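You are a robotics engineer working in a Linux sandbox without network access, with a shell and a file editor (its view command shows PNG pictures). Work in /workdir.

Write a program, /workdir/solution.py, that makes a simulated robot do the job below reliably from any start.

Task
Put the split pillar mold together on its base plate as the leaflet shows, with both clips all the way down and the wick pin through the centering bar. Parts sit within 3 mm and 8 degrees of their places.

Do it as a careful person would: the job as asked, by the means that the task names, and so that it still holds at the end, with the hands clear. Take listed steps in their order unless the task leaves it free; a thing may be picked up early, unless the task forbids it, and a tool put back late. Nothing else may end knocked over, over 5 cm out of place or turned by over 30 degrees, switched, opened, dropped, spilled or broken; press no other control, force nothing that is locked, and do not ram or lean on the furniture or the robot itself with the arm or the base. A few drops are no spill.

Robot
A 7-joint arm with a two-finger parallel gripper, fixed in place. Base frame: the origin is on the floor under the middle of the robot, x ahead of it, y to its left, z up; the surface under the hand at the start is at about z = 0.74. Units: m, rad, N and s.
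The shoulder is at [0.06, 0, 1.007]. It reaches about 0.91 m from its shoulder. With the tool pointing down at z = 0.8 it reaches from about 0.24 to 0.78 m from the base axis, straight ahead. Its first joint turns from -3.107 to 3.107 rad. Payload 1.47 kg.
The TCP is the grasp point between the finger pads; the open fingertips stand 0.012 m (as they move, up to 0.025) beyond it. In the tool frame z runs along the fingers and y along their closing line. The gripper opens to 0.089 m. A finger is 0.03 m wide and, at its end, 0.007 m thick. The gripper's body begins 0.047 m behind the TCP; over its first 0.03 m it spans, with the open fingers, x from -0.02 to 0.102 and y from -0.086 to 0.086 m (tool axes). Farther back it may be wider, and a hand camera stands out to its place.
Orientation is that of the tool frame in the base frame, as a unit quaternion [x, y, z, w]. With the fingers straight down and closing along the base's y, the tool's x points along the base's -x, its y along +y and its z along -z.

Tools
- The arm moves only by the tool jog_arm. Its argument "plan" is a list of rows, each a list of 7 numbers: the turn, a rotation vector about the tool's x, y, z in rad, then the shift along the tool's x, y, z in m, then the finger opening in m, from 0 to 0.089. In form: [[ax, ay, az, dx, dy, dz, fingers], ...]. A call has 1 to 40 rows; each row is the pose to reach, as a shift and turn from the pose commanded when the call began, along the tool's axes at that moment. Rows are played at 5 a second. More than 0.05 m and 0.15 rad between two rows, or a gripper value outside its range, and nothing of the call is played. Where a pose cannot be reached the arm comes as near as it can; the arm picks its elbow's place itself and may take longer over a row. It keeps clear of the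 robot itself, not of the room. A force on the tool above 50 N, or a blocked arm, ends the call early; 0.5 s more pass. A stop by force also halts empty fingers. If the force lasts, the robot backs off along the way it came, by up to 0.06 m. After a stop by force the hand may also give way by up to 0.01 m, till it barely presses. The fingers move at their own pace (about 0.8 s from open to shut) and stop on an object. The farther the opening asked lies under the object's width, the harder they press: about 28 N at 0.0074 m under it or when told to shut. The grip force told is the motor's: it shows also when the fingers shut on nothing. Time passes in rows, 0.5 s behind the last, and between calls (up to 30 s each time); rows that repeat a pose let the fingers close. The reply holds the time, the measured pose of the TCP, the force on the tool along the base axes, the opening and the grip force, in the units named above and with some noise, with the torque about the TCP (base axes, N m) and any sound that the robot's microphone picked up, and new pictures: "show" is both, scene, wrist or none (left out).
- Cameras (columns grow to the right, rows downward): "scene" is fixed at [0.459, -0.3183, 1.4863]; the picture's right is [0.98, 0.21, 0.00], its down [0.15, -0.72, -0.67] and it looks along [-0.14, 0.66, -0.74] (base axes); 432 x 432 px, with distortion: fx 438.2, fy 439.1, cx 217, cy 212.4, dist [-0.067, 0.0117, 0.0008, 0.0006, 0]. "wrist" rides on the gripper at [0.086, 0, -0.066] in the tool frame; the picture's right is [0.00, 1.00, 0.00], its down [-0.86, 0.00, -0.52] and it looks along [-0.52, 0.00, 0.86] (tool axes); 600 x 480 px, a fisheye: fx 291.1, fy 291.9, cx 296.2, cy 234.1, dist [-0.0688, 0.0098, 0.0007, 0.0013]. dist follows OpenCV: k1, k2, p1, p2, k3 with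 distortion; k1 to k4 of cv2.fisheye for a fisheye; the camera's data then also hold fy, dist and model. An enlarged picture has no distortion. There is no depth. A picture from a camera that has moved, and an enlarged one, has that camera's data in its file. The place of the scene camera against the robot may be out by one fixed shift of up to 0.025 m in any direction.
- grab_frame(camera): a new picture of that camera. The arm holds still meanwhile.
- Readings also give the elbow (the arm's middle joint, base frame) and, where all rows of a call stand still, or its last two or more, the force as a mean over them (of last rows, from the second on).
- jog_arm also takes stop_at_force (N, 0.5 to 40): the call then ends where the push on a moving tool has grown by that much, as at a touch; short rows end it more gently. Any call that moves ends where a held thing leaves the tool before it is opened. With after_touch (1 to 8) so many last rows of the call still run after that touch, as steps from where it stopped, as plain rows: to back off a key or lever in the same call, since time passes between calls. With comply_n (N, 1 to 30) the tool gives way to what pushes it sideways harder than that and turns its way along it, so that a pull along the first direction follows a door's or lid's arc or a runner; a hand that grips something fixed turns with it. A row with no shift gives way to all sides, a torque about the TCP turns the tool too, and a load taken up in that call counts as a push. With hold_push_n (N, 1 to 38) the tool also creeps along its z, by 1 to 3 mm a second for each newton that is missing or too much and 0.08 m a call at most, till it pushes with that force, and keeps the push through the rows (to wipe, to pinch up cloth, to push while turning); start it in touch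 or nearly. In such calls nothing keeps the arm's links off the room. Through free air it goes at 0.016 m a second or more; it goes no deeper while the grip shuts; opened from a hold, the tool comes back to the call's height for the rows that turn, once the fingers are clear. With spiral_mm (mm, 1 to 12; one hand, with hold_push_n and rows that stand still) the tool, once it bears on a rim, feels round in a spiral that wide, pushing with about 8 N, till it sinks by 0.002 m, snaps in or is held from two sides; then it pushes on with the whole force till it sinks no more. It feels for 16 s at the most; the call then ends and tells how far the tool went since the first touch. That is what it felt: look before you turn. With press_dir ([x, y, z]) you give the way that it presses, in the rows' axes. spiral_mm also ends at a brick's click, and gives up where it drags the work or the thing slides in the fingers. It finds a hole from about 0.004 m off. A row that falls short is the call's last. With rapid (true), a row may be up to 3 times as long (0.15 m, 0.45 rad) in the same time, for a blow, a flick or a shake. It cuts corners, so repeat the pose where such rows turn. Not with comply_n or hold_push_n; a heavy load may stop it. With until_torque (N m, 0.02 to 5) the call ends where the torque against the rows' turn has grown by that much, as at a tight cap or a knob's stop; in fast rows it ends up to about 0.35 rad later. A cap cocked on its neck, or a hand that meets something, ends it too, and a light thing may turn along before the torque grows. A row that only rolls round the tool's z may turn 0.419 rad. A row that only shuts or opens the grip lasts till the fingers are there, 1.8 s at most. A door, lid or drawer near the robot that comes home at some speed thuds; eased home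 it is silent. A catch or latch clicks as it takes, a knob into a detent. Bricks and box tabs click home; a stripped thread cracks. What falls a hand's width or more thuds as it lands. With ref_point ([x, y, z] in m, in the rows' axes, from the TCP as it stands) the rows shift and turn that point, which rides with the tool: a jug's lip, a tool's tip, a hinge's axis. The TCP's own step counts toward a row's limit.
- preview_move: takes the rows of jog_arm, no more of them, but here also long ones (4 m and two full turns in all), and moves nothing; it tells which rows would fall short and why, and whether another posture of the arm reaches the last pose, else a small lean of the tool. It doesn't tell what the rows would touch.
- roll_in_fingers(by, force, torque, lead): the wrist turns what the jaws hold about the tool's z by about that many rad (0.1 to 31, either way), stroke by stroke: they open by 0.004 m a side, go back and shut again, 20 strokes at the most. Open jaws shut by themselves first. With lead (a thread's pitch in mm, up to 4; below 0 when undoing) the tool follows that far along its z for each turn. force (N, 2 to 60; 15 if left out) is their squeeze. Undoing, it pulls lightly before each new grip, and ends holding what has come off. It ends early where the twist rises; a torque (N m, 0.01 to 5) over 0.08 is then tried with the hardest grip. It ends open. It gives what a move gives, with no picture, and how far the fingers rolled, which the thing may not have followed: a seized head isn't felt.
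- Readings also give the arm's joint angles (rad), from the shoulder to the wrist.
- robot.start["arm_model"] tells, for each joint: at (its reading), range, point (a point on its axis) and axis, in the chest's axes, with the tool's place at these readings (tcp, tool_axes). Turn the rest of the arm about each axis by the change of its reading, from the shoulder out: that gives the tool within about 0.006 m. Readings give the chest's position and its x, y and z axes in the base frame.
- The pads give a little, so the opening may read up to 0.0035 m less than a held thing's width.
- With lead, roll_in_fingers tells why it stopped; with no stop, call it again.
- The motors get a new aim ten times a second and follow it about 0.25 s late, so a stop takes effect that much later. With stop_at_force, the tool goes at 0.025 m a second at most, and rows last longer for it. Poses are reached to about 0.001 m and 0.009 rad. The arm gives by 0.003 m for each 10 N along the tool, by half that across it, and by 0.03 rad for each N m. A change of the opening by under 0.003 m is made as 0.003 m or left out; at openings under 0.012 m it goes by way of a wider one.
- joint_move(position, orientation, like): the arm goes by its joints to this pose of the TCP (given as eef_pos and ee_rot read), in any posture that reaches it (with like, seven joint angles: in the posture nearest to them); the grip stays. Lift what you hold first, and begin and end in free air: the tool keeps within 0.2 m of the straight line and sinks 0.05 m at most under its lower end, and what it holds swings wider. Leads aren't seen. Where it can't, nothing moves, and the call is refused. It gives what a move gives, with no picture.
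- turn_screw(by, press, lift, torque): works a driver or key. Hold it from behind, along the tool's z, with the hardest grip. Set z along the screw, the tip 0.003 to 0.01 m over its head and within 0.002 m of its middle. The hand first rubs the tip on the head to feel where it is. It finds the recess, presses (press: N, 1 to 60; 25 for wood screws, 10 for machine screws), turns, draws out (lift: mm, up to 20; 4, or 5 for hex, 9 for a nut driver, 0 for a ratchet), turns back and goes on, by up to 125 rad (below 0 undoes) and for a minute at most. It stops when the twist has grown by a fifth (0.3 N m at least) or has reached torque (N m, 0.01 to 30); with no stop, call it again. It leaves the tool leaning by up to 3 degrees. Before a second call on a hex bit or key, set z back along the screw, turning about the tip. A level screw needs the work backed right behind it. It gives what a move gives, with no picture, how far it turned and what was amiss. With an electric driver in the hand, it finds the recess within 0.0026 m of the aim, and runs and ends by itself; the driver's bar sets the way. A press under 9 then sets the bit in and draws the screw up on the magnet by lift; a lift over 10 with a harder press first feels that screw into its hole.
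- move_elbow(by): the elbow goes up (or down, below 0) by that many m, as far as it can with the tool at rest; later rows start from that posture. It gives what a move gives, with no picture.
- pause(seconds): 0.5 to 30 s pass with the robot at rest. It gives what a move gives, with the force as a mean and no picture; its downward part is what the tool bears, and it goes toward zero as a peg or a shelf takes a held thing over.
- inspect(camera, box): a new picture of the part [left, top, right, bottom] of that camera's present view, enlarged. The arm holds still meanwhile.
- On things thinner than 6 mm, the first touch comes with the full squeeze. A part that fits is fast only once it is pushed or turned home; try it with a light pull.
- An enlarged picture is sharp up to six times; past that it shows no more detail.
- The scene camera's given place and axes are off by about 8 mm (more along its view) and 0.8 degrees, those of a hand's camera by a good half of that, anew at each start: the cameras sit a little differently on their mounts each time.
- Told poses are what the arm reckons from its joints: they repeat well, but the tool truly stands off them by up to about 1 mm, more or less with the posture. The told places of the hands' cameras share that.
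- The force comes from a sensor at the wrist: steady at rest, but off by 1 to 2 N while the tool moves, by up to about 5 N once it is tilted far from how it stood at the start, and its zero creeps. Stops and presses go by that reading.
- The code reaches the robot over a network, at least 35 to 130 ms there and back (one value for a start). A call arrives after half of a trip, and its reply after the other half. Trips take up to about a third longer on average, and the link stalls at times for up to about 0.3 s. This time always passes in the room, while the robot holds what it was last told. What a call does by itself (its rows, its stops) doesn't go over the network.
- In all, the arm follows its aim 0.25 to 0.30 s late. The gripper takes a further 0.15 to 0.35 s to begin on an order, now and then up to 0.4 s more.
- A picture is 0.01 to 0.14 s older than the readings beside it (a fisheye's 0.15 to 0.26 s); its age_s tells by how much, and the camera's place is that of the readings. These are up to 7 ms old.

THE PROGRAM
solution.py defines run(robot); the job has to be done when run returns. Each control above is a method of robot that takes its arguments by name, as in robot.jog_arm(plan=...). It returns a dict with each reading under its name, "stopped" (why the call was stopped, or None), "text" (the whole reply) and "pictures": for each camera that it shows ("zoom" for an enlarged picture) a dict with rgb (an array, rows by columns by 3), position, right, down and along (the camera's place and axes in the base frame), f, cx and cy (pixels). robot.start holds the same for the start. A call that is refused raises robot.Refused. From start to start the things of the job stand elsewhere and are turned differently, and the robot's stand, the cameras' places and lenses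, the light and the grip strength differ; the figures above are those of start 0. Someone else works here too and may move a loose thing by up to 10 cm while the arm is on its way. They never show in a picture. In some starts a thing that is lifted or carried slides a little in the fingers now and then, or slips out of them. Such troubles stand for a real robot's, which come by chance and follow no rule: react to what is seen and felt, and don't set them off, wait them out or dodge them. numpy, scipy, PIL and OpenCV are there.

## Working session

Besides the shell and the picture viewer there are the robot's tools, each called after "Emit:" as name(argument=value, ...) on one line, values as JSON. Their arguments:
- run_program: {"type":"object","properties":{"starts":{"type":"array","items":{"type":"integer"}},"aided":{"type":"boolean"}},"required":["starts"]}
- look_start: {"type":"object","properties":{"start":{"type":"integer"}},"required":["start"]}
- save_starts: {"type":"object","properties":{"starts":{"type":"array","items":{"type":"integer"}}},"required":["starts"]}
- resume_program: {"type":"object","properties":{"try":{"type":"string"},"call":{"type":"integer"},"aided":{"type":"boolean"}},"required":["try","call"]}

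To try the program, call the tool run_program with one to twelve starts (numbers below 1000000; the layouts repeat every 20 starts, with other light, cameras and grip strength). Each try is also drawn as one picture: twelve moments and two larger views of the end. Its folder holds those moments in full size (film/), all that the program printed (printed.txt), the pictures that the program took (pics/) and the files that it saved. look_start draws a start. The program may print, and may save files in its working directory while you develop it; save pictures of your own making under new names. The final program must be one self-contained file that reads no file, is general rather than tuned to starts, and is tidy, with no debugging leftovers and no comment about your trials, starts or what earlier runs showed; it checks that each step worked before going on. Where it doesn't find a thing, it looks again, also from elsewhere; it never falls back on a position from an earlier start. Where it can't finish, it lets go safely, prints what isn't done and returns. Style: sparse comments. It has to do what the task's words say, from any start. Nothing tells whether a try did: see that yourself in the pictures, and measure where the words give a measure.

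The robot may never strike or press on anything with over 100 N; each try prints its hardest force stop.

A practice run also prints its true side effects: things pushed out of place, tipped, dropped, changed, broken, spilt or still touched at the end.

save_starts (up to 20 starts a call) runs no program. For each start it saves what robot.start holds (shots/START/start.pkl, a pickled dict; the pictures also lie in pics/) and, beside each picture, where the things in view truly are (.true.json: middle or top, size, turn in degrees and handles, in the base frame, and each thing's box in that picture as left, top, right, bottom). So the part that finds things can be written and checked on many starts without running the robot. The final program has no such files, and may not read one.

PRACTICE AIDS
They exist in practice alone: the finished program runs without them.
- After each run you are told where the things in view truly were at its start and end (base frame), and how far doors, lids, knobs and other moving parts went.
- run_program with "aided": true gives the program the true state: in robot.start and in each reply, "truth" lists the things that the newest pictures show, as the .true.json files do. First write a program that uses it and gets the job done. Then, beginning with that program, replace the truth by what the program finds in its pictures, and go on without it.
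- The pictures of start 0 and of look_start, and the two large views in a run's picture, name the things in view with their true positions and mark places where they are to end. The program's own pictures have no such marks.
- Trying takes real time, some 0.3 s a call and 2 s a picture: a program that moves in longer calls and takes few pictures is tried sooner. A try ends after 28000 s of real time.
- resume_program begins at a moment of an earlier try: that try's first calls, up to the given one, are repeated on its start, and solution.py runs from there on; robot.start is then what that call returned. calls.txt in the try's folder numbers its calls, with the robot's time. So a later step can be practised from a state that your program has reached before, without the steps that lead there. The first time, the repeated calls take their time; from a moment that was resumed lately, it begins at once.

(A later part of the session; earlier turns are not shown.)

```bash
cd /workdir/dev; cat p4_arm.py p7_bench.py
```

```text
# ---------------------------------------------------------------- the arm

OPEN = 0.089


class GiveUp(Exception):
    pass


class Slipped(Exception):
    pass


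def leaning(T):
    return T[2, 2] > -0.8


def paced(path):
    """Poses along a path, 2 cm or 0.11 rad apart."""
    moves = [np.r_[D[:3, 3], rotvec(D)] for D in (inv(A) @ B for A, B in zip(path, path[1:]))]
    effort = np.cumsum([0] + [max(np.linalg.norm(v[:3]) / 0.02, np.linalg.norm(v[3:]) / 0.11, 1e-6) for v in moves])
    marks = np.interp(np.linspace(0, effort[-1], 2 + int(effort[-1]))[1:-1], effort, np.arange(len(path)))
    return [path[int(m)] @ nudge(moves[int(m)] * (m % 1)) for m in marks] + [path[-1]]


class Chain:
    """The arm's kinematics."""
    SPARE = np.array([[0.15, 0.15, 0.15, 0.35, 0.15, 0.15, 0.15], [-0.15, -0.15, -0.15, -0.1, -0.15, -0.15, -0.15]])

    def __init__(self, start):
        model = start['arm_model']
        chest = pose(start['chest position'], np.transpose(start['chest axes']))
        self.rest = np.array(model['at'])
        self.axes = np.array(model['axis']) @ chest[:3, :3].T
        self.axes /= np.linalg.norm(self.axes, axis=1, keepdims=True)
        self.points = apply(chest, model['point'])
        self.tool = chest @ pose(model['tcp'], Rotation.from_matrix(np.transpose(model['tool_axes'])).as_matrix())
        self.low, self.high = np.transpose(model['range']) + self.SPARE
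        self.shoulder = self.points[0]

    def azimuth(self, p):
        return np.arctan2(p[1] - self.shoulder[1], p[0] - self.shoulder[0])

    def radius(self, p):
        return np.hypot(p[0] - self.shoulder[0], p[1] - self.shoulder[1])

    def around(self, azimuth, radius, z):
        return np.r_[self.shoulder[:2] + radius * np.array([np.cos(azimuth), np.sin(azimuth)]), z]

    def joints(self, q):
        """The pose of the tool, and each joint's axis with a point on it."""
        T = np.eye(4)
        axes, points = np.zeros((2, 7, 3))
        for i in range(7):
            axes[i], points[i] = T[:3, :3] @ self.axes[i], apply(T, self.points[i])
            R = turn(self.axes[i] * (q[i] - self.rest[i]))
            T = T @ pose(self.points[i] - R @ self.points[i], R)
        return T @ self.tool, axes, points

    def forward(self, q):
        T, axes, points = self.joints(q)
        return T, np.hstack([np.cross(axes, T[:3, 3] - points), 0.2 * axes]).T

    def underside(self, q):
        """Points under the forearm and the wrist."""
        T, axes, points = self.joints(q)
        core = np.vstack([np.linspace(points[3], points[5], 6), points[5] + np.outer((-0.05, 0.05), axes[5]),
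                          points[6] - np.outer((0, 0.05, 0.1), T[:3, 2])])
        return np.vstack([core + d for d in box((-0.025, 0.025), (-0.025, 0.025), (-0.05,))])

    def solve(self, T):
        """Joint angles for a tool pose, with the elbow up and room to every limit, or None."""
        az = self.azimuth(T[:3, 3])
        roll = wrap(az - heading_of(T) - PI)
        q = self.refine(T, np.array([az, 0.1, 0, 1.7, 0, 1.3, roll]))
        if q is None and abs(roll) > 2.6:
            s = -np.sign(roll)
            q = self.refine(T, np.array([az + 1.2 * s, -0.6, -0.9 * s, 2.1, -0.5 * s, 1.4, -2.5 * s]))
        return q

    def refine(self, T, seed):
        q = np.clip(seed, self.low, self.high)
        even = np.diag([0, 0, 1, 0, 1, 0, 0]) * 1e-5 + np.eye(7) * 1e-7
        for _ in range(40):
            X, J = self.forward(q)
            miss = np.r_[T[:3, 3] - X[:3, 3], 0.2 * cv2.Rodrigues(T[:3, :3] @ X[:3, :3].T)[0][:, 0]]
            A, b = J.T @ J + even, J.T @ miss - even @ q
            dq = np.linalg.solve(A, b)
            stuck = ((q <= self.low) & (dq < 0)) | ((q >= self.high) & (dq > 0))
            dq = np.linalg.solve(A + np.diag(stuck * 1e3), b)
            q = np.clip(q + dq * min(1, 0.3 / (np.abs(dq).max() + 1e-9)), self.low, self.high)
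            if np.abs(dq).max() < 2e-3:
                break
        return q if np.linalg.norm(miss) < 1.5 * MM else None


class Arm:
    """Moves the hand and takes pictures. `aim` is the last commanded pose, `holding` the width of what is held."""

    def __init__(self, robot):
        self.robot, self.now = robot, robot.start
        self.chain = Chain(robot.start)
        self.aim, self.grip, self.holding = self.tool, OPEN, None
        self.lens = View(robot.start['pictures']['wrist'])
        self.mount = inv(self.tool) @ self.lens.told

    @property
    def tool(self):
        return pose(self.now['eef_pos'], Rotation.from_quat(self.now['ee_rot']).as_matrix())

    @property
    def force(self):
        return np.array(self.now['ft_force'])

    @property
    def opening(self):
        return self.now['opening']

    def heed(self, reply):
        """Takes in a reply. Returns whether its call ran to its end."""
        self.now = reply
        if self.holding and (self.opening < self.holding - 0.003 or 'left the tool' in (reply['stopped'] or '')):
            self.aim, self.holding = self.tool, None
            raise Slipped
        return not reply['stopped']

    def play(self, path, **options):
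        """Passes through these poses in one call. Returns whether it got to the last."""
        steps = [inv(self.aim) @ T for T in path]
        rows = [[*map(float, rotvec(D)), *map(float, D[:3, 3]), self.grip] for D in steps]
        done = self.heed(self.robot.jog_arm(plan=rows, **options))
        T = path[-1]
        way = T[:3, 3] - self.aim[:3, 3]
        if not done and np.linalg.norm(way) > 1e-6:
            share = np.clip((self.tool[:3, 3] - self.aim[:3, 3]) @ way / (way @ way), 0, 1)
            T = self.aim @ nudge(np.r_[steps[-1][:3, 3], rotvec(steps[-1])] * share)
        astray = np.linalg.norm(self.tool[:3, 3] - T[:3, 3]) > 0.012 and np.linalg.norm(self.force) < 10
        if astray or 'now the measured one' in self.now['text'] or 'out of reach' in self.now['text']:
            T, done = self.tool, False
        self.aim = T
        return done

    def move(self, T=None, grip=None, step=0.04, hold=1, **options):
        """Goes straight to T. Returns whether the move ran to its end."""
        if T is not None and leaning(T) and np.linalg.norm((T - self.aim)[:3, 3]) > 0.035 and not options:
            if not self.follow(paced([self.aim, T])):
                return False
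        D = np.eye(4) if T is None else inv(self.aim) @ T
        if grip is not None:
            self.grip, self.holding = float(grip), None
        v = np.r_[D[:3, 3], rotvec(D)]
        n = int(np.clip(np.ceil(max(np.linalg.norm(v[:3]) / step, np.linalg.norm(v[3:]) / 0.12)), 1, 40 - hold))
        return self.play([self.aim @ nudge(v * min(k, n) / n) for k in range(1, n + hold + 1)], **options)

    def follow(self, path):
        """Passes through any number of poses. Returns whether it got to the last.

        A hand that leans far goes by the joints, since jogging would let the elbow drift down.
        """
        if any(map(leaning, path)):
            for T in path[::-3][::-1]:
                q = self.chain.refine(T, np.array(self.now['joint angles']))
                if q is None or not self.jump(T, q):
                    return False
            return True
        while path:
            turned = [np.linalg.norm(rotvec(inv(self.aim) @ T)) > 1.8 for T in path[:40]]
            n = (turned + [True]).index(True)
            if not self.play(path[:n]):
                return False
            path = path[n:]
        return True

    def lower(self, T, **options):
        """Goes straight to T, slowly, and stops at a touch. Returns whether it got there."""
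        for X in paced([self.aim, T])[1:-1:2] if leaning(T) else ():
            if not self.move(X, step=0.005, stop_at_force=10, **options):
                return False
            self.follow([X])
        return self.move(T, step=0.005, stop_at_force=10, **options)

    def push(self, floor, limit, firm):
        """Pushes straight down in small steps, yielding sideways so that nothing is wedged.

        Ends at the force `limit`, or at `firm` once the TCP is down at `floor`. Returns the height over that.
        """
        zero = self.force
        self.move(shifted(self.aim, UP * (floor - 0.003 - self.aim[2, 3])), step=0.001, stop_at_force=3)
        for _ in range(60):
            force, height = self.force - zero, self.tool[2, 3] - floor
            if force[2] > (firm if height < 0.0012 else limit) or height < -0.003:
                break
            if not self.move(shifted(self.aim, np.r_[force[:2] / 4500, -MM])):
                break
        return self.tool[2, 3] - floor

    def jump(self, T, q):
        """Goes by the joints to T, in the posture q. Returns whether it arrived, or None if that was refused."""
        try:
            done = self.heed(self.robot.joint_move(position=T[:3, 3].tolist(), like=q.tolist(),
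                                                   orientation=Rotation.from_matrix(T[:3, :3]).as_quat().tolist()))
        except self.robot.Refused:
            return None
        self.aim = T if done else self.tool
        return done

    def travel(self, T):
        """Goes through free air to T, close to the straight line. Returns whether it arrived."""
        goal = self.chain.solve(T)
        if goal is None:
            return False
        begin, here = np.array(self.now['joint angles']), self.tool[:3, 3]
        n = int(np.ceil(max(np.abs((goal - begin) / [0.7, 0.7, 0.7, 1.0, 1.0, 1.0, 3.0]).max(), 1e-3)))
        for k in range(1, n):
            q = begin + (goal - begin) * k / n
            p = here + (T[:3, 3] - here) * k / n
            p = self.chain.around(self.chain.azimuth(p), max(self.chain.radius(p), 0.28), p[2])
            W = pose(p, self.chain.forward(q)[0][:3, :3])
            q = self.chain.refine(W, q)
            if q is not None and self.jump(W, q) is False:
                return False
        return bool(self.jump(T, goal))

    def look(self, points, margin=0.01):
        """An enlarged picture from the hand of the region round these points."""
        self.lens.cam = self.tool @ self.mount
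        points = np.atleast_2d(points)
        Q = apply(inv(self.lens.cam), np.vstack([points + d * margin for d in (*np.eye(3), *-np.eye(3))]))
        flat = np.clip(Q[:, :2] / np.maximum(Q[:, 2:], 0.02), -1.2, 1.2)
        size = np.array([self.lens.w, self.lens.h])
        half = np.clip(np.ptp(flat, axis=0).max() * self.lens.f[0] / 2, 45, size.min() / 2 - 1)
        middle = np.clip(self.lens.pixels(np.r_[(flat.min(0) + flat.max(0)) / 2, 1]), half, size - half)
        reply = self.robot.inspect(camera='wrist', box=[int(c) for c in (*(middle - half), *(middle + half))])
        view = View(reply['pictures']['zoom'], self.tool, self.opening)
        view.cam = self.lens.cam
        return view


# ---------------------------------------------------------------- what is where

class Bench:
    """Knows where the parts are, and moves the camera to find out."""
    FREE = TABLE + 0.18
    HIGH = TABLE + 0.33
    GOOD = 0.42

    def __init__(self, robot):
        self.arm = Arm(robot)
        self.chain = self.arm.chain
        self.steps = leaflet_steps()
        self.seats = [seat for step in self.steps for seat in step]
        self.parts = [Part(seat.kind) for seat in self.seats]
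        self.plate = Part(PLATE)
        self.holder = self.ground = self.held = self.in_hand = None
        self.calibrated = False
        self.chance = np.random.default_rng(0)
        scene = View(robot.start['pictures']['scene']).told
        self.ahead = self.chain.azimuth(scene[:3, 3] + scene[:3, 2] * (TABLE - scene[2, 3]) / scene[2, 2])

    def within_reach(self, H):
        """The pose H, leaning outward as far as is needed to reach it."""
        az = self.chain.azimuth(H[:3, 3])
        for lean in np.arange(0, 0.55, 0.1):
            X = pose(H[:3, 3], turn(lean * np.array([np.sin(az), -np.cos(az), 0])) @ H[:3, :3])
            if self.chain.solve(X) is not None:
                return X
        return None

    def over(self, H):
        """The pose over H at which the hand and what it holds pass above everything."""
        lowest = H[2, 3] - 0.03
        if self.held:
            lowest = min(lowest, apply(H @ self.in_hand, self.held.kind.corners)[:, 2].min())
        high = shifted(H, UP * max(0, self.FREE - lowest))
        X = self.within_reach(high)
        if X is None:
            X = self.within_reach(pose(self.chain.around(self.chain.azimuth(H[:3, 3]), 0.6, high[2, 3]), H[:3, :3]))
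        return X

    def rise(self, height=0.0):
        X = self.over(shifted(self.arm.aim, UP * max(0, height - self.arm.aim[2, 3])))
        if X is not None and X[2, 3] > self.arm.aim[2, 3] + MM:
            self.arm.move(X)

    def go(self, H):
        """Travels through free air to H. Returns whether the hand arrived."""
        if H is None or self.chain.solve(H) is None:
            return False
        self.rise(H[2, 3] - 0.05)
        if self.arm.travel(H):
            return True
        az = self.chain.azimuth(self.arm.aim[:3, 3] + H[:3, 3])
        self.arm.travel(hand(self.chain.around(az, 0.45, self.HIGH), az + PI))
        return self.arm.travel(H)

    def pictures(self, H, spots, margin):
        """Goes to H and returns a picture of each spot, or none if the arm cannot get there."""
        if not self.go(H):
            return []
        self.arm.move()
        return [self.arm.look(spot, margin) for spot in spots]

    def overview(self, az, radius):
        """The pose from which the camera looks straight down on this spot."""
        return self.within_reach(hand(self.chain.around(az, np.clip(radius - 0.04, 0.45, 0.68), TABLE + 0.32), az + PI, 0.54))

    def surveys(self):
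        """Looks the bench over, each time wider and from other places. Yields the pictures."""
        for radius, span in ((0.5, 0.9), (0.42, 1.2), (0.62, 1.1)):
            azimuths = self.ahead + np.linspace(-span, span, 1 + int(round(2 * span / 0.3)))
            if self.chain.azimuth(self.arm.aim[:3, 3]) > self.ahead:
                azimuths = azimuths[::-1]
            views = []
            for az in azimuths:
                spots = [self.chain.around(az, radius + d, TABLE) for d in (-0.1, 0.15)]
                views += self.pictures(self.overview(az, radius), spots, 0.17)
            if views:
                yield views

    def is_twin(self, part, T):
        """Whether the pose T is that of the other part of this kind."""
        return any(np.linalg.norm(p.middle - apply(T, p.kind.shape.middle)) < 0.015
                   for p in self.parts if p is not part and p.kind is part.kind and p.pose is not None)

    def worth(self, part, fit):
        """The score of a fit, which counts less under the table or on a large thing like the leaflet with its drawings."""
        middle = apply(fit.pose, part.kind.shape.middle)
        doubtful = self.ground and part is not self.plate and self.ground.grid.read(self.ground.bulky, middle)
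        doubtful = doubtful or apply(fit.pose, part.kind.corners)[:, 2].min() < TABLE - 0.006
        return 0 if self.is_twin(part, fit.pose) else fit.score * (0.6 if doubtful else 1)

    def matches(self, part, views, rests, more=()):
        """Likely poses of a part that lies in one of these ways, each with its score, the best first."""
        kind, coarse = part.kind, 2.4 if part is self.plate else 1
        guesses = [g for rest in rests
                   for g in candidates(views, kind.shape, rest, *extent(views), 1.25 * MM * coarse, kind.yaws(rest), 6)]
        found = []
        for match, T in (*guesses, *((0.5, T) for T in more)):
            near = [v for v in views if v.inside(v.project(apply(T, kind.shape.middle)), -30)]
            if near and not self.is_twin(part, T):
                fit = fit_on_table(near, kind.shape, T, 3 * MM * coarse, 0.5 * MM * coarse)
                missed = sum(apart(X, T) < 0.01 for X in part.misses)
                found.append((match * self.worth(part, fit) * 0.8 ** missed, fit.pose))
        return sorted(found, key=lambda f: -f[0])

    def detect(self, part, views):
        """Sets the pose of a part that stands upright in these pictures. Returns whether it does."""
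        found = self.matches(part, views, part.kind.rests[:1])
        if found and found[0][0] > 0.27:
            part.pose = found[0][1]
        return part.pose is not None

    def calibrate(self, views):
        """Finds the true place of the hand's camera from these pictures and more of the plate, from all sides."""
        P = self.plate.pose
        near = [v for v in views if v.inside(v.project(P[:3, 3]))]
        for k, heading in enumerate(self.chain.azimuth(P[:3, 3]) + PI + np.linspace(-2.4, 2.4, 5)):
            H = self.within_reach(hand(P[:3, 3] + UP * (0.26 if k % 2 else 0.21), heading))
            near += self.pictures(H, [apply(P, PLATE.corners)], 0.02)
        mount = self.arm.mount
        fit = Fit(lambda x: [(v, PLATE.shape, inv(v.tool @ mount @ nudge(x[3:])) @ slid(P, x), fingers(v)) for v in near],
                  [0.01, 0.01, 0.05, 0.005, 0.005, 0.007, 0.008, 0.008, 0.008], 16 * MM, 0.3 * MM)
        self.calibrated = fit.score > self.GOOD
        if not self.calibrated:
            self.plate.misses.append(P)
            self.plate.pose = None
            return
        self.arm.mount, self.plate.pose = mount @ nudge(fit.x[3:]), slid(P, fit.x)

    def find_all(self):
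        every = []
        for views in self.surveys():
            every += views
            for _ in range(3):
                if not self.calibrated and self.detect(self.plate, views):
                    self.calibrate(views)
            if self.calibrated:
                for view in every:
                    view.cam = view.tool @ self.arm.mount
                self.ground = Ground(every, *extent(every))
                if all([p.pose is not None or self.detect(p, views) for p in self.parts]):
                    break
        if not self.calibrated:
            raise GiveUp('the base plate was not found')
        self.take_stock()

    def take_stock(self):
        """Notes the pin's holder, and takes the known things off the map of unknown ones."""
        for p in (self.plate, *self.parts):
            if p.pose is not None:
                self.ground.forget(p.middle, p.kind.radius + 0.025)
                if p.kind is PIN and p.pose[2, 2] > 0.99 and apart(p.pose, self.plate.pose) > 0.05:
                    self.holder = p.pose
                    self.ground.forget(p.middle, 0.06)

    def examine(self, part, T):
        """Looks from all sides at what may be a part near the pose T. Returns how well it fits, and its pose."""
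        kind, shape = part.kind, part.kind.shape
        spot, views = apply(T, shape.middle), []
        for heading in self.chain.azimuth(spot) + PI + np.array([-2.3, -0.8, 0.8, 2.3]):
            p = spot - turn(UP * heading) @ (0.05, 0, 0)
            p[2] = self.HIGH if self.held or self.ground.crowded(p, 0.08) else max(TABLE + 0.21, spot[2] + 0.12)
            views += self.pictures(self.within_reach(hand(p, heading)), [spot], shape.size + 0.035)
        if not views:
            return 0, T
        base = max(0, apply(T, shape.corners)[:, 2].min() - TABLE)
        guesses = [T] + [X for rest in kind.rests for z in (0, 0.012, 0.024)
                         for _, X in candidates(views, shape, shifted(rest, UP * (base + z)), spot - 0.03, spot + 0.03,
                                                1.5 * MM, kind.yaws(rest), 2)]
        fits = [fit_freely(views, shape, X, 6 * MM, 0.4 * MM) for X in guesses]
        worth = lambda fit: self.worth(part, fit) * fit.framed
        best = max(fits, key=worth)
        for _ in range(20):
            if worth(best) < 0.55:
                shake = nudge(self.chance.normal(0, [0.005] * 3 + [0.25] * 3))
                X = about(apply(best.pose, shape.middle), shake) @ best.pose
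                best = max(best, fit_freely(views, shape, X, 6 * MM, 0.4 * MM), key=worth)
        T = best.pose
        if kind is COLLAR:
            T = max(T, kind.flipped(T), key=lambda X: Fit(
                lambda x: [(v, THROAT, inv(v.cam) @ X @ pose(x), ()) for v in views], [0.0005] * 3, MM, 0.4 * MM).score)
        return worth(best), kind.settled(T)

    def find_again(self, part, spot):
        """Looks for a part round this spot first, then all over the bench. Returns whether it was found."""
        def sweeps():
            az, radius = self.chain.azimuth(spot), self.chain.radius(spot)
            yield [v for side in (-0.06, 0.06)
                   for v in self.pictures(self.overview(az + side / radius, radius), [np.r_[spot[:2], TABLE]], 0.2)]
            yield from self.surveys()

        part.pose, best = None, (0, None)
        seats = [self.plate.pose @ s.pose for s in self.seats if s.kind is part.kind and not s.part]
        for views in filter(None, sweeps()):
            tried = []
            for match, T in self.matches(part, views, part.kind.rests, seats):
                middle = apply(T, part.kind.shape.middle)
                if match > 0.14 and len(tried) < 3 and all(np.linalg.norm(middle - p) > 0.03 for p in tried):
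                    tried.append(middle)
                    best = max(best, self.examine(part, T), key=lambda found: found[0])
                    if best[0] > 0.45:
                        break
            if best[0] > 0.38:
                part.pose = best[1]
                self.take_stock()
                return True
        return False

    def move_plate(self, T):
        for p in self.parts:
            if p.seat:
                p.pose = T @ p.seat.pose
        self.plate.pose = T

    def see(self, part, reach):
        """Refines the place and turn of a part at rest. Returns whether it is there."""
        others = []
        if part is self.plate:
            others = [solid for p in self.parts if p.seat for solid in p.solids]
            if self.held:
                others += [apply(self.arm.tool @ self.in_hand, b.corners) for b in self.held.kind.shape.bodies]
        view = self.arm.look(apply(part.pose, part.kind.corners), 0.006 + reach)
        fits = [fit_on_table([view], part.kind.shape, part.pose, r, others=others) for r in (reach, 3 * reach)]
        fit = max(fits, key=lambda f: f.score)
        expected = np.linalg.norm(fit.x[:2]) < 0.003
        if fit.score < (0.75 if expected else 1) * self.GOOD or fit.count < 25:
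            return False
        if part is self.plate:
            self.move_plate(fit.pose)
        part.pose = fit.pose
        return True

    def see_plate(self):
        """Brings the pose of the plate up to date. Returns whether that took no search."""
        if self.see(self.plate, 3 * MM):
            return True
        before = self.plate.pose
        if not self.find_again(self.plate, before[:3, 3]):
            self.plate.pose = before
            raise GiveUp('the base plate was not found again')
        turned = abs(wrap(yaw_of(self.plate.pose) - yaw_of(before))) > PI / 2
        self.move_plate(self.plate.pose @ upright(0, 0, 0, PI * turned))
        return False

    def inspect_seat(self, part, home):
        """Measures a part against its place `home` on the plate. Returns whether it sits there, or None if unseen."""
        arm, kind = self.arm, part.kind
        for swing in (0, 1.0, -2.0):
            top = apply(self.plate.pose @ home, (0, 0, kind.height))
            if swing or apart(arm.aim, pose(top)) > 0.06:
                self.go(self.over(hand(top, heading_of(arm.aim) + swing)))
            arm.move()
            self.see(self.plate, 3 * MM)
            T = self.plate.pose @ home
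            view = arm.look(apply(T, kind.corners), 0.012)
            blockers = fingers(view)
            fits = [Fit(lambda x: [(view, kind.top, inv(view.cam) @ T @ nudge(x + (0, 0, z, 0, 0, 0)), blockers)],
                        [0.001, 0.001, 0.005, 0.03, 0.03, 0.05], 3 * MM) for z in (0, 0.006)]
            k = int(fits[1].score > fits[0].score + 0.03)
            if fits[k].score > self.GOOD:
                x = fits[k].x + (0, 0, 0.006 * k, 0, 0, 0)
                part.pose = T @ nudge(x)
                slack = max(0.005, 0.03 * np.linalg.norm(view.cam[:3, 3] - top))
                return bool(np.hypot(*x[:2]) < 0.0025 and np.linalg.norm(x[3:]) < 0.1 and x[2] < slack)
        return None
```

```bash
cd /workdir/dev; cat p8_plan.py p2_fit.py; sed -n 95,191p p3_shapes.py
```

```text
# ---------------------------------------------------------------- grips and routes

class Planner:
    """Finds ways to move one part, with everything else standing as the bench knows it."""

    def __init__(self, bench, part, ignoring=None):
        self.bench, self.chain, self.ground, self.part, self.kind = bench, bench.chain, bench.ground, part, part.kind
        self.plate = bench.plate.pose
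        others = [p for p in bench.parts if p not in (part, ignoring) and p.pose is not None]
        loose = [(p.kind.shape, p.pose) for p in others if not p.seat]
        built = [(p.kind.shape, p.pose) for p in (bench.plate, *others) if p is bench.plate or p.seat]
        if bench.holder is not None:
            loose.append((HOLDER, bench.holder))
        self.loose = np.vstack([np.zeros((1, 3))] + [columns(*thing) for thing in loose])
        self.built = np.vstack([columns(*thing) for thing in built])
        self.relief = self.ground.relief([apply(T, b.corners) for shape, T in loose + built for b in shape.bodies])

    def clear(self, corners):
        """Whether the hand's corners stay over the table, the plate and its rim."""
        x, y, z = np.moveaxis(apply(inv(self.plate), corners), -1, 0)
        z = z - 0.013 * ((np.abs(x) < 0.0655) & (np.abs(y) < 0.0505)) - 0.0066 * (np.hypot(x, y) < 0.03)
        return (z[..., :16].min(-1) > 0.0008) & (z[..., 16:].min(-1) > 0.005)

    def risk(self, H, grip, seating=False):
        """The cost of bringing the hand down to H."""
        boxes = hand_boxes(grip.gap)
        room = min(clearance(self.loose, H, boxes), clearance(self.built, H, boxes[2 * seating:]))
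        if room < 0.002 or not (seating or self.clear(apply(H, hand_corners(grip.width)))):
            return np.inf
        if seating and clearance(self.built, H, hand_boxes(grip.width)[:2]) < 0.001:
            room = 0.005
        rim = [(x, y, -0.06) for x in (0.07, 0.1, 0.13) for y in (-0.03, 0, 0.03)]
        rim += [(0, s * (grip.gap / 2 + y), -0.04) for s in (1, -1) for y in (0.03, 0.055)]
        unknown = self.ground.grid.read(self.ground.taken, apply(H, rim)).mean()
        return np.interp(room, (0.002, 0.005, 0.025), (8, 3, 0)) + 6 * unknown

    def strain(self, H, lift):
        """The cost of the arm's posture from H to `lift` over it."""
        postures = [self.chain.solve(shifted(H, UP * z)) for z in (0, lift)]
        if any(q is None for q in postures):
            return np.inf
        if leaning(H):
            under = self.chain.underside(postures[0])
            if (under[:, 2] < self.ground.grid.read(self.relief, under) + 0.008).any() or self.bench.over(H) is None:
                return np.inf
        return 2 * max(abs(q[2]) for q in postures)

    def whim(self):
        """A random cost that grows with the failures, so that the same grip is not tried over and over."""
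        return self.bench.chance.random() * 1.5 * len(self.part.misses)

    def to_seat(self, seat, T=None):
        """The cheapest way to take the part, from where it is or from the pose T, to a seat, or None."""
        kind, T = self.kind, self.part.pose if T is None else T
        az = self.chain.azimuth(T[:3, 3])
        options = []
        for grip in kind.grips:
            for pitch in grip.pitches:
                G = grip.hand(pitch)
                for spin in kind.spins:
                    H = T @ spin @ G
                    if abs(H[2, 1]) < 0.5 and H[2, 2] < -0.5:
                        cost = grip.cost + 10 * abs(pitch) + 10 * abs(H[2, 1]) + 0.2 * np.cos(heading_of(H) - az) ** 2
                        options.append((cost + self.risk(H, grip) + self.whim(), grip, spin, G))
        best = Plan(np.inf, None, None, None)
        for cost, grip, spin, G in sorted(options, key=lambda o: o[0]):
            if cost >= best.cost:
                break
            begin = T @ spin @ G
            cost += self.strain(begin, 0.06)
            if cost >= best.cost:
                continue
            ends = [(self.plate @ seat.pose @ s @ G, s) for s in kind.spins]
            ends = [(self.risk(H, grip, True) + 0.1 * abs(wrap(heading_of(H) - heading_of(begin))), H, s) for H, s in ends]
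            for more, H, s in sorted(ends, key=lambda e: e[0]):
                if cost + more < best.cost:
                    more += self.strain(H, seat.free + 0.04)
                if cost + more < best.cost:
                    best = Plan(cost + more, grip, spin @ G, seat.pose @ s @ inv(spin), seat)
        return best if best.grip else None

    def turnovers(self):
        """Yields grips that can set the part down, with their cost and the hand's pitch at the end."""
        kind, T = self.kind, self.part.pose
        down, ways = -T[2, :3], 12 if kind.round else 2
        for faces in kind.faces:
            for heading in faces.heading + PI / 2 * kind.round + np.arange(ways) * 2 * PI / ways:
                ahead, askew, _ = down @ turn((0, 0, heading))
                for pitch in (0, 0.2, -0.2, -0.35, -0.45, -0.55, 0.4, 0.7, 1.1) if abs(askew) < 0.6 else ():
                    angle = np.arctan2(-ahead, -down[2]) + pitch
                    for quarters in (-1, 1) if kind is PIN else (-1, 0, 1, 2):
                        end = wrap(angle - quarters * (PIN_TILT if kind is PIN else PI / 2))
                        if not -0.56 < end < 1.4:
                            continue
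                        X = kind.shape.lying(rotvec(hand(UP, 0, end) @ inv(hand(UP, heading, angle))))
                        G, share = faces.hand(heading, angle, lambda P: self.clear(apply(T, P)) & self.clear(apply(X, P)))
                        if share and clearance(kind.corners, G, hand_boxes(faces.gap)[2:]) > 0.003:
                            to_go = quarters % 2 if kind.two_ended else abs(quarters)
                            cost = faces.cost + 25 * to_go + 3 * (abs(pitch) + abs(end)) + 10 * abs(askew) - 5 * share
                            yield cost + self.risk(T @ G, faces) + self.whim(), faces, G, X

    def aside(self, keep_off=None):
        """The cheapest way to set the part down on a free spot, as near to upright as one grip allows, or None.

        The pin cannot stand, so it is laid where it can best be taken to its seat from.
        """
        grid, seat = self.ground.grid, next(s for s in self.bench.seats if s.kind is self.kind)
        radius = self.chain.radius((grid.X, grid.Y))
        near = np.hypot(grid.X - self.plate[0, 3], grid.Y - self.plate[1, 3]) < 0.4
        if keep_off is not None:
            near &= np.hypot(grid.X - keep_off[0], grid.Y - keep_off[1]) > 0.15
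        spots = self.ground.free_spots(self.relief, near & (np.abs(radius - 0.53) < 0.1), self.kind.shape.size)
        best, onward = Plan(np.inf, None, None, None), {}
        for cost, faces, G, X in sorted(self.turnovers(), key=lambda o: o[0]):
            if cost >= best.cost - 4:
                break
            cost += self.strain(self.part.pose @ G, 0.06)
            for (rank, spot), swing in product(enumerate(spots), (0, 0.6, -0.6, 1.3, -1.3)):
                T = upright(*spot[:2], 0, self.chain.azimuth(spot) + PI + swing) @ X
                key = rank, swing, X[0, 2] > 0
                more = 0.3 * rank + abs(swing) + 3 * apart(T, self.part.pose) + onward.get(key, 0)
                if cost + more < best.cost:
                    more += self.risk(T @ G, faces)
                if cost + more < best.cost:
                    more += self.strain(T @ G, 0.08)
                if cost + more < best.cost and self.kind is PIN and key not in onward:
                    then = self.to_seat(seat, T)
                    onward[key] = max(0, then.cost - 13) if then else 20
                    more += onward[key]
                if cost + more < best.cost:
                    best = Plan(cost + more, faces, G, T)
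        return best if best.grip else None

    def shove(self):
        """The hand's poses at both ends of the best push that gets the part into the open, or None."""
        grid, middle = self.ground.grid, self.part.middle
        body = np.vstack([apply(self.part.pose, lattice(b.corners.min(0), b.corners.max(0), 0.008))
                          for b in self.kind.shape.bodies])
        things = np.vstack([self.loose, self.built])
        nearest = cKDTree(things[things[:, 2] > body[:, 2].min(), :2])
        room = lambda shift: nearest.query((body + shift)[:, :2], distance_upper_bound=0.1)[0].min(initial=0.05)
        options = []
        for a in np.arange(24) * PI / 12:
            way = np.array([np.cos(a), np.sin(a), 0])
            along, across, _ = ((body - middle) @ turn(UP * a)).T
            behind = middle + way * (along[np.abs(across) < PUSHER.gap / 2 + 0.013].min() - 0.02)
            rub = min(room(way * d) for d in (0.01, 0.02, 0.035, 0.05)) < min(room(0), 0.003)
            end = body + way * 0.06
            if rub or grid.read(self.ground.inland, end).min() < 0.03 or grid.read(self.ground.taken, end).any():
                continue
            for heading, z in product((a, a + PI), TABLE + np.array([0.003, 0.016, 0.023])):
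                begin = hand(np.r_[behind[:2], z + reach_of_fingers(PUSHER.gap)], heading)
                cost = 0.2 * (z - TABLE) / MM - 200 * room(way * 0.06) + 30 * abs(self.chain.radius(end.mean(0)) - 0.5)
                cost += max(self.risk(shifted(begin, way * d), PUSHER) for d in np.arange(0, 0.066, 0.013))
                if z < body[:, 2].max() - 0.003:
                    options.append((cost + self.whim(), begin, shifted(begin, way * 0.065)))
        for cost, *ends in sorted(options, key=lambda o: o[0]):
            if cost + sum(self.strain(H, 0.06) for H in ends) < np.inf:
                return ends
        return None

    def route(self, B):
        """Poses that carry the held part to over the hand pose B, no higher than the things on the way demand."""
        arm, grid = self.bench.arm, self.ground.grid
        A, held = arm.aim, self.bench.in_hand
        boxes = (*hand_boxes(arm.opening), ((-0.12, -0.12, -0.3), (0.12, 0.12, -0.2)))
        points = np.vstack([lattice(low, high, 0.02 if high[2] > -0.1 else 0.04) for low, high in boxes]
                           + [apply(held, lattice(b.corners.min(0), b.corners.max(0), 0.015)) for b in self.kind.shape.bodies])
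        way = (B - A)[:3, 3] * (1, 1, 0)
        beside = np.cross(UP, way) / max(np.linalg.norm(way), 0.1)
        t = np.linspace(0, 1, 61)
        short = wrap(heading_of(B) - heading_of(A))
        options = []
        for swing in (short, short - 2 * PI * np.sign(short)):
            lean = rotvec(inv(A) @ upright(0, 0, 0, -swing) @ B)
            for bulge in (0, 0.04, -0.04, 0.08, -0.08, 0.13, -0.13):
                for first, last in ((0, 1), (0, 0.5), (0.5, 1), (0.3, 0.7)):
                    share = np.clip((t - first) / (last - first), 0, 1)
                    P = A[:3, 3] + np.outer(t, way) + np.outer(np.sin(PI * t) * bulge, beside)
                    path = [pose(p, turn(UP * swing * s) @ A[:3, :3] @ turn(lean * s)) for p, s in zip(P, share)]
                    lifts = [(grid.read(self.relief, Q) - Q[:, 2]).max() for Q in (apply(H, points) for H in path)]
                    z = maximum_filter1d(P[:, 2] + 0.022 + lifts, 5)
                    z[-3:] = np.maximum(z[-3:], B[2, 3])
                    brink = (grid.read(self.ground.inland, P) < 0.05).mean()
                    cost = z.mean() + 0.1 * brink + 0.1 * abs(bulge) + 0.004 * abs(swing) + 0.002 * (last - first < 1)
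                    options.append((cost, [pose(np.r_[H[:2, 3], h], H[:3, :3]) for H, h in zip(path, z)]))
        for _, path in sorted(options, key=lambda o: o[0]):
            q = np.array(arm.now['joint angles'])
            limit = max(abs(q[2]), abs(self.chain.solve(B)[2])) + 0.4
            for H in path[::4]:
                q = self.chain.refine(H, q)
                if q is None or abs(q[2]) > limit:
                    break
            else:
                return paced([A, *path])
        return None


# ---------------------------------------------------------------- fitting outlines to pictures

def hull(Q):
    """Indices of the outline of camera-frame points, and that outline on the plane z = 1."""
    xy = (Q[:, :2] / np.maximum(Q[:, 2:], 1e-3)).astype(np.float32)
    idx = cv2.convexHull(xy, returnPoints=False)[:, 0]
    return idx, xy[idx].astype(float)


def covered(Q, corners, margin):
    """Which camera-frame points lie within the outline of the convex body with these corners."""
    if corners[:, 2].max() < 0.01:
        return np.zeros(len(Q), bool)
    _, poly = hull(corners)
    side = np.roll(poly, -1, 0) - poly
    out = np.stack([side[:, 1], -side[:, 0]], 1) / (np.linalg.norm(side, axis=1, keepdims=True) + 1e-12)
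    depth = np.maximum(Q[:, 2], 1e-3)
    gap = (Q[:, :2] / depth[:, None]) @ out.T - (poly * out).sum(1)
    return gap.max(1) < margin / depth


def spread(line, step):
    """Evenly spaced points along a polyline, with its direction at each."""
    side = np.diff(line, axis=0)
    length = np.linalg.norm(side, axis=1) + 1e-12
    ends = np.cumsum(length)
    n = max(1, int(round(ends[-1] / step)))
    s = (np.arange(n) + 0.5) * ends[-1] / n
    k = np.searchsorted(ends, s)
    way = side[k] / length[k, None]
    return line[k + 1] - way * (ends[k] - s)[:, None], way


def edge_points(shape, T, blockers=()):
    """Points on the visible edges of a shape at the pose T in the camera's frame."""
    bodies = [apply(T, b.corners) for b in shape.bodies]
    eye = inv(T)[:3, 3]
    found = []
    for i, body in enumerate(shape.bodies):
        if body.cue is None:
            continue
        idx, _ = hull(bodies[i])
        P, way = spread(body.corners[np.r_[idx, idx[0]]], shape.step)
        keep = (P[:, 2] < body.brim) | (eye[2] < body.brim + 0.02)
        if body.where:
            keep &= body.where(P, way)
        for j in body.behind:
            keep &= ~covered(apply(T, P), bodies[j], 0.3 * MM)
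        found.append((P[keep], way[keep], body.cue(eye) if callable(body.cue) else body.cue))
    for line in shape.lines:
        P, way = spread(line.points, line.step or shape.step)
        keep = (eye - P) @ line.facing > 0.05 * np.linalg.norm(eye - P, axis=1)
        for j in line.behind:
            keep &= ~covered(apply(T, P), bodies[j], 0.3 * MM)
        found.append((P[keep], way[keep], line.cue))
    P = np.vstack([f[0] for f in found])
    way = np.vstack([f[1] for f in found])
    cue = np.vstack([np.tile(f[2], (len(f[0]), 1)) for f in found])
    keep = apply(T, P)[:, 2] > 0.02
    for corners in blockers:
        keep &= ~covered(apply(T, P), corners, 1.0 * MM)
    return P[keep], way[keep], cue[keep]


class Edges:
    """Candidate edges in one picture, searched across the edges of a shape."""
    KEEP = 4

    def __init__(self, view, shape, T, reach, blockers=()):
        P, way, cue = edge_points(shape, T, blockers)
        uv = view.pixels(apply(T, P))
        along = view.pixels(apply(T, P + way * 0.2 * MM)) - uv
        size = np.linalg.norm(along, axis=1)
        self.scale = view.f[0] / np.linalg.norm(apply(T, P), axis=1)
        ok = view.inside(uv, 4) & (size > 0.04 * MM * self.scale)
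        self.view, self.P, self.uv, self.scale, cue = view, P[ok], uv[ok], self.scale[ok], cue[ok]
        self.count, self.outside = int(ok.sum()), int((~view.inside(uv, 4)).sum())
        if not self.count:
            return
        along = along[ok] / size[ok, None]
        self.normal = np.stack([along[:, 1], -along[:, 0]], 1)
        pitch = max(0.5, np.median(self.scale) * 0.08 * MM)
        half = int(np.ceil(reach * np.median(self.scale) / pitch)) + 7
        s = np.arange(-half, half + 1) * pitch
        grid = self.uv[:, None] + s[None, :, None] * self.normal[:, None]
        sideways = np.clip(self.scale * 0.25 * MM, 0.7, 2.5)[:, None, None] * along[:, None]
        profile = view.sample(np.concatenate([grid + k * sideways for k in (-2, -1, 0, 1, 2)]))
        profile = profile.reshape(5, self.count, len(s), 3).mean(0)
        slope = gaussian_filter1d(profile, 2.0, axis=1, order=1, mode='nearest') * 7
        slope /= gaussian_filter1d(profile, 6.0, axis=1, mode='nearest') + 12
        signed = -np.einsum('nsc,nc->ns', slope, cue)
        tint = slope - slope.mean(2, keepdims=True)
        plain = np.sqrt(0.5 * slope.mean(2) ** 2 + 2 * (tint ** 2).sum(2))
        power = np.where(np.abs(cue).sum(1)[:, None] > 0, signed, plain)
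        a, b, c = power[:, :-2], power[:, 1:-1], power[:, 2:]
        peak = np.where((b > a) & (b >= c) & (b > 0.035) & view.inside(grid[:, 1:-1]), b, 0)
        peak[:, :3] = peak[:, -3:] = 0
        best = np.argsort(-peak, axis=1)[:, :self.KEEP]
        rows = np.arange(self.count)[:, None]
        bend = np.minimum((a - 2 * b + c)[rows, best], -1e-9)
        self.offset = s[1:-1][best] + np.clip(0.5 * (a - c)[rows, best] / bend, -1, 1) * pitch
        power = peak[rows, best]
        self.weight = power / (power + 0.08) * np.sqrt(power / (power[:, :1] + 1e-9))

    def moved(self, T):
        return ((self.view.pixels(apply(T, self.P)) - self.uv) * self.normal).sum(1)

    def match(self, T, width):
        """Distance in metres from each point to its likeliest candidate, and that one's weight."""
        miss = (self.offset - self.moved(T)[:, None]) / self.scale[:, None]
        like = self.weight * np.exp(-0.5 * (miss / width) ** 2)
        rows, k = np.arange(self.count), like.argmax(1)
        return miss[rows, k], like[rows, k]


class Fit:
    """Moves the parameters x, from zero, until the shapes lie on the edges in the pictures.

    sights(x) lists (view, shape, pose in the camera's frame, blockers); `play` is the
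    expected size of each parameter; `reach` is how far the edges may lie off at first.
    """

    def __init__(self, sights, play, reach, fine=0.25 * MM):
        play = np.asarray(play, float)
        x = np.zeros(len(play))
        width = reach / 2
        for last in (False,) * 8 + (True,):
            last = last or width <= fine
            width = max(width, fine)
            edges = [Edges(v, s, T, 2.5 * width, b) for v, s, T, b in sights(x)]
            used = [i for i, e in enumerate(edges) if e.count]
            if not used:
                break
            for _ in range(6):
                now = sights(x)
                steps = [sights(x + d) for d in np.eye(len(x)) * 1e-5]
                J = np.vstack([np.stack([(edges[i].moved(s[i][2]) - edges[i].moved(now[i][2]))
                                         / edges[i].scale / 1e-5 for s in steps], 1) for i in used])
                miss, like = map(np.concatenate, zip(*[edges[i].match(now[i][2], width) for i in used]))
                W = like / (2 * width) ** 2
                info = J.T @ (J * W[:, None]) + np.diag(play ** -2.0)
                dx = np.linalg.solve(info, J.T @ (W * miss) - x / play ** 2)
                x = x + dx
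                if np.abs(J @ dx).max() < 0.05 * width:
                    break
            if last:
                break
            width *= 0.55
        self.x = x
        self.edges = edges
        self.hits = [e.match(s[2], 1.6 * fine)[1] if e.count else np.zeros(0) for e, s in zip(edges, sights(x))]
        self.count = sum(e.count for e in edges)
        self.framed = self.count / max(1, self.count + sum(e.outside for e in edges))
        self.score = float(np.concatenate(self.hits).mean()) if self.count else 0.0
                where=lambda P, way: np.hypot(P[:, 0], P[:, 1]) > 0.0233, brim=98)
    flanges, feet, lines = [], [], rim_shape().lines
    for k, s in enumerate((1, -1)):
        flange = np.vstack([box((22 * s, 35.8 * s), (0, 5), (17.5, 75.5)), box((22 * s, 34.1 * s), (0, 1), (86.5,))])
        flanges.append(Body(flange, ANY, behind=(0, 3 + k), where=lambda P, way: np.abs(P[:, 0]) > 0.026))
        feet.append(Body(box((21.4 * s, 40.8 * s), (0, 8), (0, 17.5)), ANY, behind=(0, 1 + k),
                         where=lambda P, way: np.abs(P[:, 0]) > 0.026, brim=17))
        ledge = [(25 * s, 8, 17.5), (40.8 * s, 8, 17.5), (40.8 * s, 0, 17.5), (37 * s, 0, 17.5)][::s]
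        lines.append(Line(ledge, BLUER, behind=(0, 1 + k), step=1.2 * MM))
    return Shape([tube, *flanges, *feet], lines, 3)


def clip_shape():
    face = [(-6.35, -8.7), (6.35, -8.7), (6.35, 8.7), (-6.35, 8.7), (-6.35, 4.2), (-2.5, 4.2), (-2.5, 6.1),
            (3.3, 6.1), (3.3, -6.1), (-2.5, -6.1), (-2.5, -4.2), (-6.35, -4.2)]
    solid = lambda P, way: (P[:, 0] > -0.006) | (np.abs(P[:, 1]) > 0.004)
    slot = [Line([(-6.35, 3.2 * s, 2), (-6.35, 3.2 * s, 56)][::-s], BRIGHT, (-1, 0, 0)) for s in (1, -1)]
    return Shape([Body(box((-6.35, 6.35), (-8.7, 8.7), (0, 57.8)), BLUER, where=solid)],
                 [Line(loop(face, 57.8), BRIGHT, step=1.0 * MM), Line(loop(face, 0)[::-1], BRIGHT, -UP, step=1.0 * MM),
                  *slot], 1.5)


def collar_shape():
    rims = [Line(arc(r, z)[::s], cue, UP * s, step=2.5 * MM)
            for r, cue in ((28.15, ANY), (25.15, -LIGHTER)) for z, s in ((27.5, 1), (0, -1))]
    return Shape([Body(lathe((28.25, 0), (28.25, 27.5)), REDDER, brim=27)], rims, 4)


def throat_shape():
    """The narrowest ring inside the collar, which lies nearer to its lower end."""
    return Shape([Body(lathe((28.25, 0), (28.25, 27.5)))], [Line(arc(20.1, 10.7), ANY, UP * s) for s in (1, -1)])


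def bar_shape():
    feet = [Body(box((30 * s, 39.8 * s), (-8, 8), (0, 8)), ANY, behind=(0,)) for s in (1, -1)]
    soles = [Line([(30 * s, -8 * s, 0), (30 * s, 8 * s, 0)], ANY, -UP, step=1.0 * MM) for s in (1, -1)]
    top = loop([(-39.8, -8), (39.8, -8), (39.8, 8), (-39.8, 8)], 16.7)
    return Shape([Body(box((-39.8, 39.8), (-8, 8), (8, 16.7)), ANY, behind=(1, 2), brim=16), *feet],
                 [*(Line(top[k:k + 2], ANY, step=(3.0 if k % 2 else 1.0) * MM) for k in range(4)),
                  Line(arc(2.95, 16.7), -LIGHTER, step=0.6 * MM),
                  Line(arc(2.95, 8)[::-1], -LIGHTER, -UP, step=0.6 * MM), *soles], 4)


def reach_of_fingers(opening):
    """How far the fingertips stand beyond the TCP; they swing forward as they shut."""
    return np.sqrt(0.055 ** 2 - (opening / 2 - 0.009) ** 2) - 0.030


def finger_bodies(opening):
    w, z = opening / 2 / MM, reach_of_fingers(opening) / MM
    bodies = []
    for s in (1, -1):
        bodies += [box((-15.5, 15.5), (s * w, s * (w + 7)), (z - 38, z)),
                   box((-8, 8), (s * w, s * (w + 13)), (z - 45, z - 8)),
                   np.vstack([box((-13, 13), (s * w, s * (w + 20)), (z - 40,)),
                              box((-13, 13), (s * w, s * (w + 42)), (z - 60, z - 70))])]
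    return [b * MM for b in bodies] + [box((-20, 20), (-50, 50), (-47, -70)) * MM]


def hand_boxes(opening):
    """The hand as boxes (low corner, high corner) in the tool's frame; the two fingers come first."""
    w, z = opening / 2 / MM, reach_of_fingers(opening) / MM
    boxes = [((-15, w, z - 45), (15, w + 13, z)), ((-15, -w - 13, z - 45), (15, -w, z)),
             ((-13, w, z - 75), (13, w + 42, z - 48)), ((-13, -w - 42, z - 75), (13, -w, z - 48)),
             ((-20, -50, -140), (20, 50, -47)), ((20, -30, -140), (115, 30, -55)),
             ((-55, -30, -140), (-20, 30, -100))]
    return np.array(boxes) * MM


def hand_corners(opening):
    """The corners of the hand's boxes, of the fingers first."""
    return np.vstack([box(*zip(low, high)) for low, high in hand_boxes(opening)])


def lattice(low, high, pitch):
    """Points that fill a box, its corners among them."""
    axes = [np.linspace(a, b, 1 + int(np.ceil((b - a) / pitch))) for a, b in zip(low, high)]
    return np.stack(np.meshgrid(*axes), -1).reshape(-1, 3)


def columns(shape, T):
    """Points on the upright walls that rise from the table to the outline of each piece of a shape."""
    points = []
    for body in shape.bodies:
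        corners = apply(T, body.corners)
        outline = cv2.convexHull(corners[:, :2].astype(np.float32))[:, 0]
        rim, _ = spread(np.vstack([outline, outline[:1]]), 0.007)
        points += [np.c_[rim, np.full(len(rim), z)] for z in np.arange(corners[:, 2].max(), TABLE - 0.015, -0.015)]
    return np.vstack(points)


def clearance(points, H, boxes):
    """The distance between these points and the boxes of a hand at the pose H."""
    Q = apply(inv(H), points)
    Q = Q[np.linalg.norm(Q, axis=1) < 0.2][:, None]
    out = np.maximum(np.maximum(boxes[:, 0] - Q, Q - boxes[:, 1]), 0)
    return np.linalg.norm(out, axis=2).min(initial=0.1)
```

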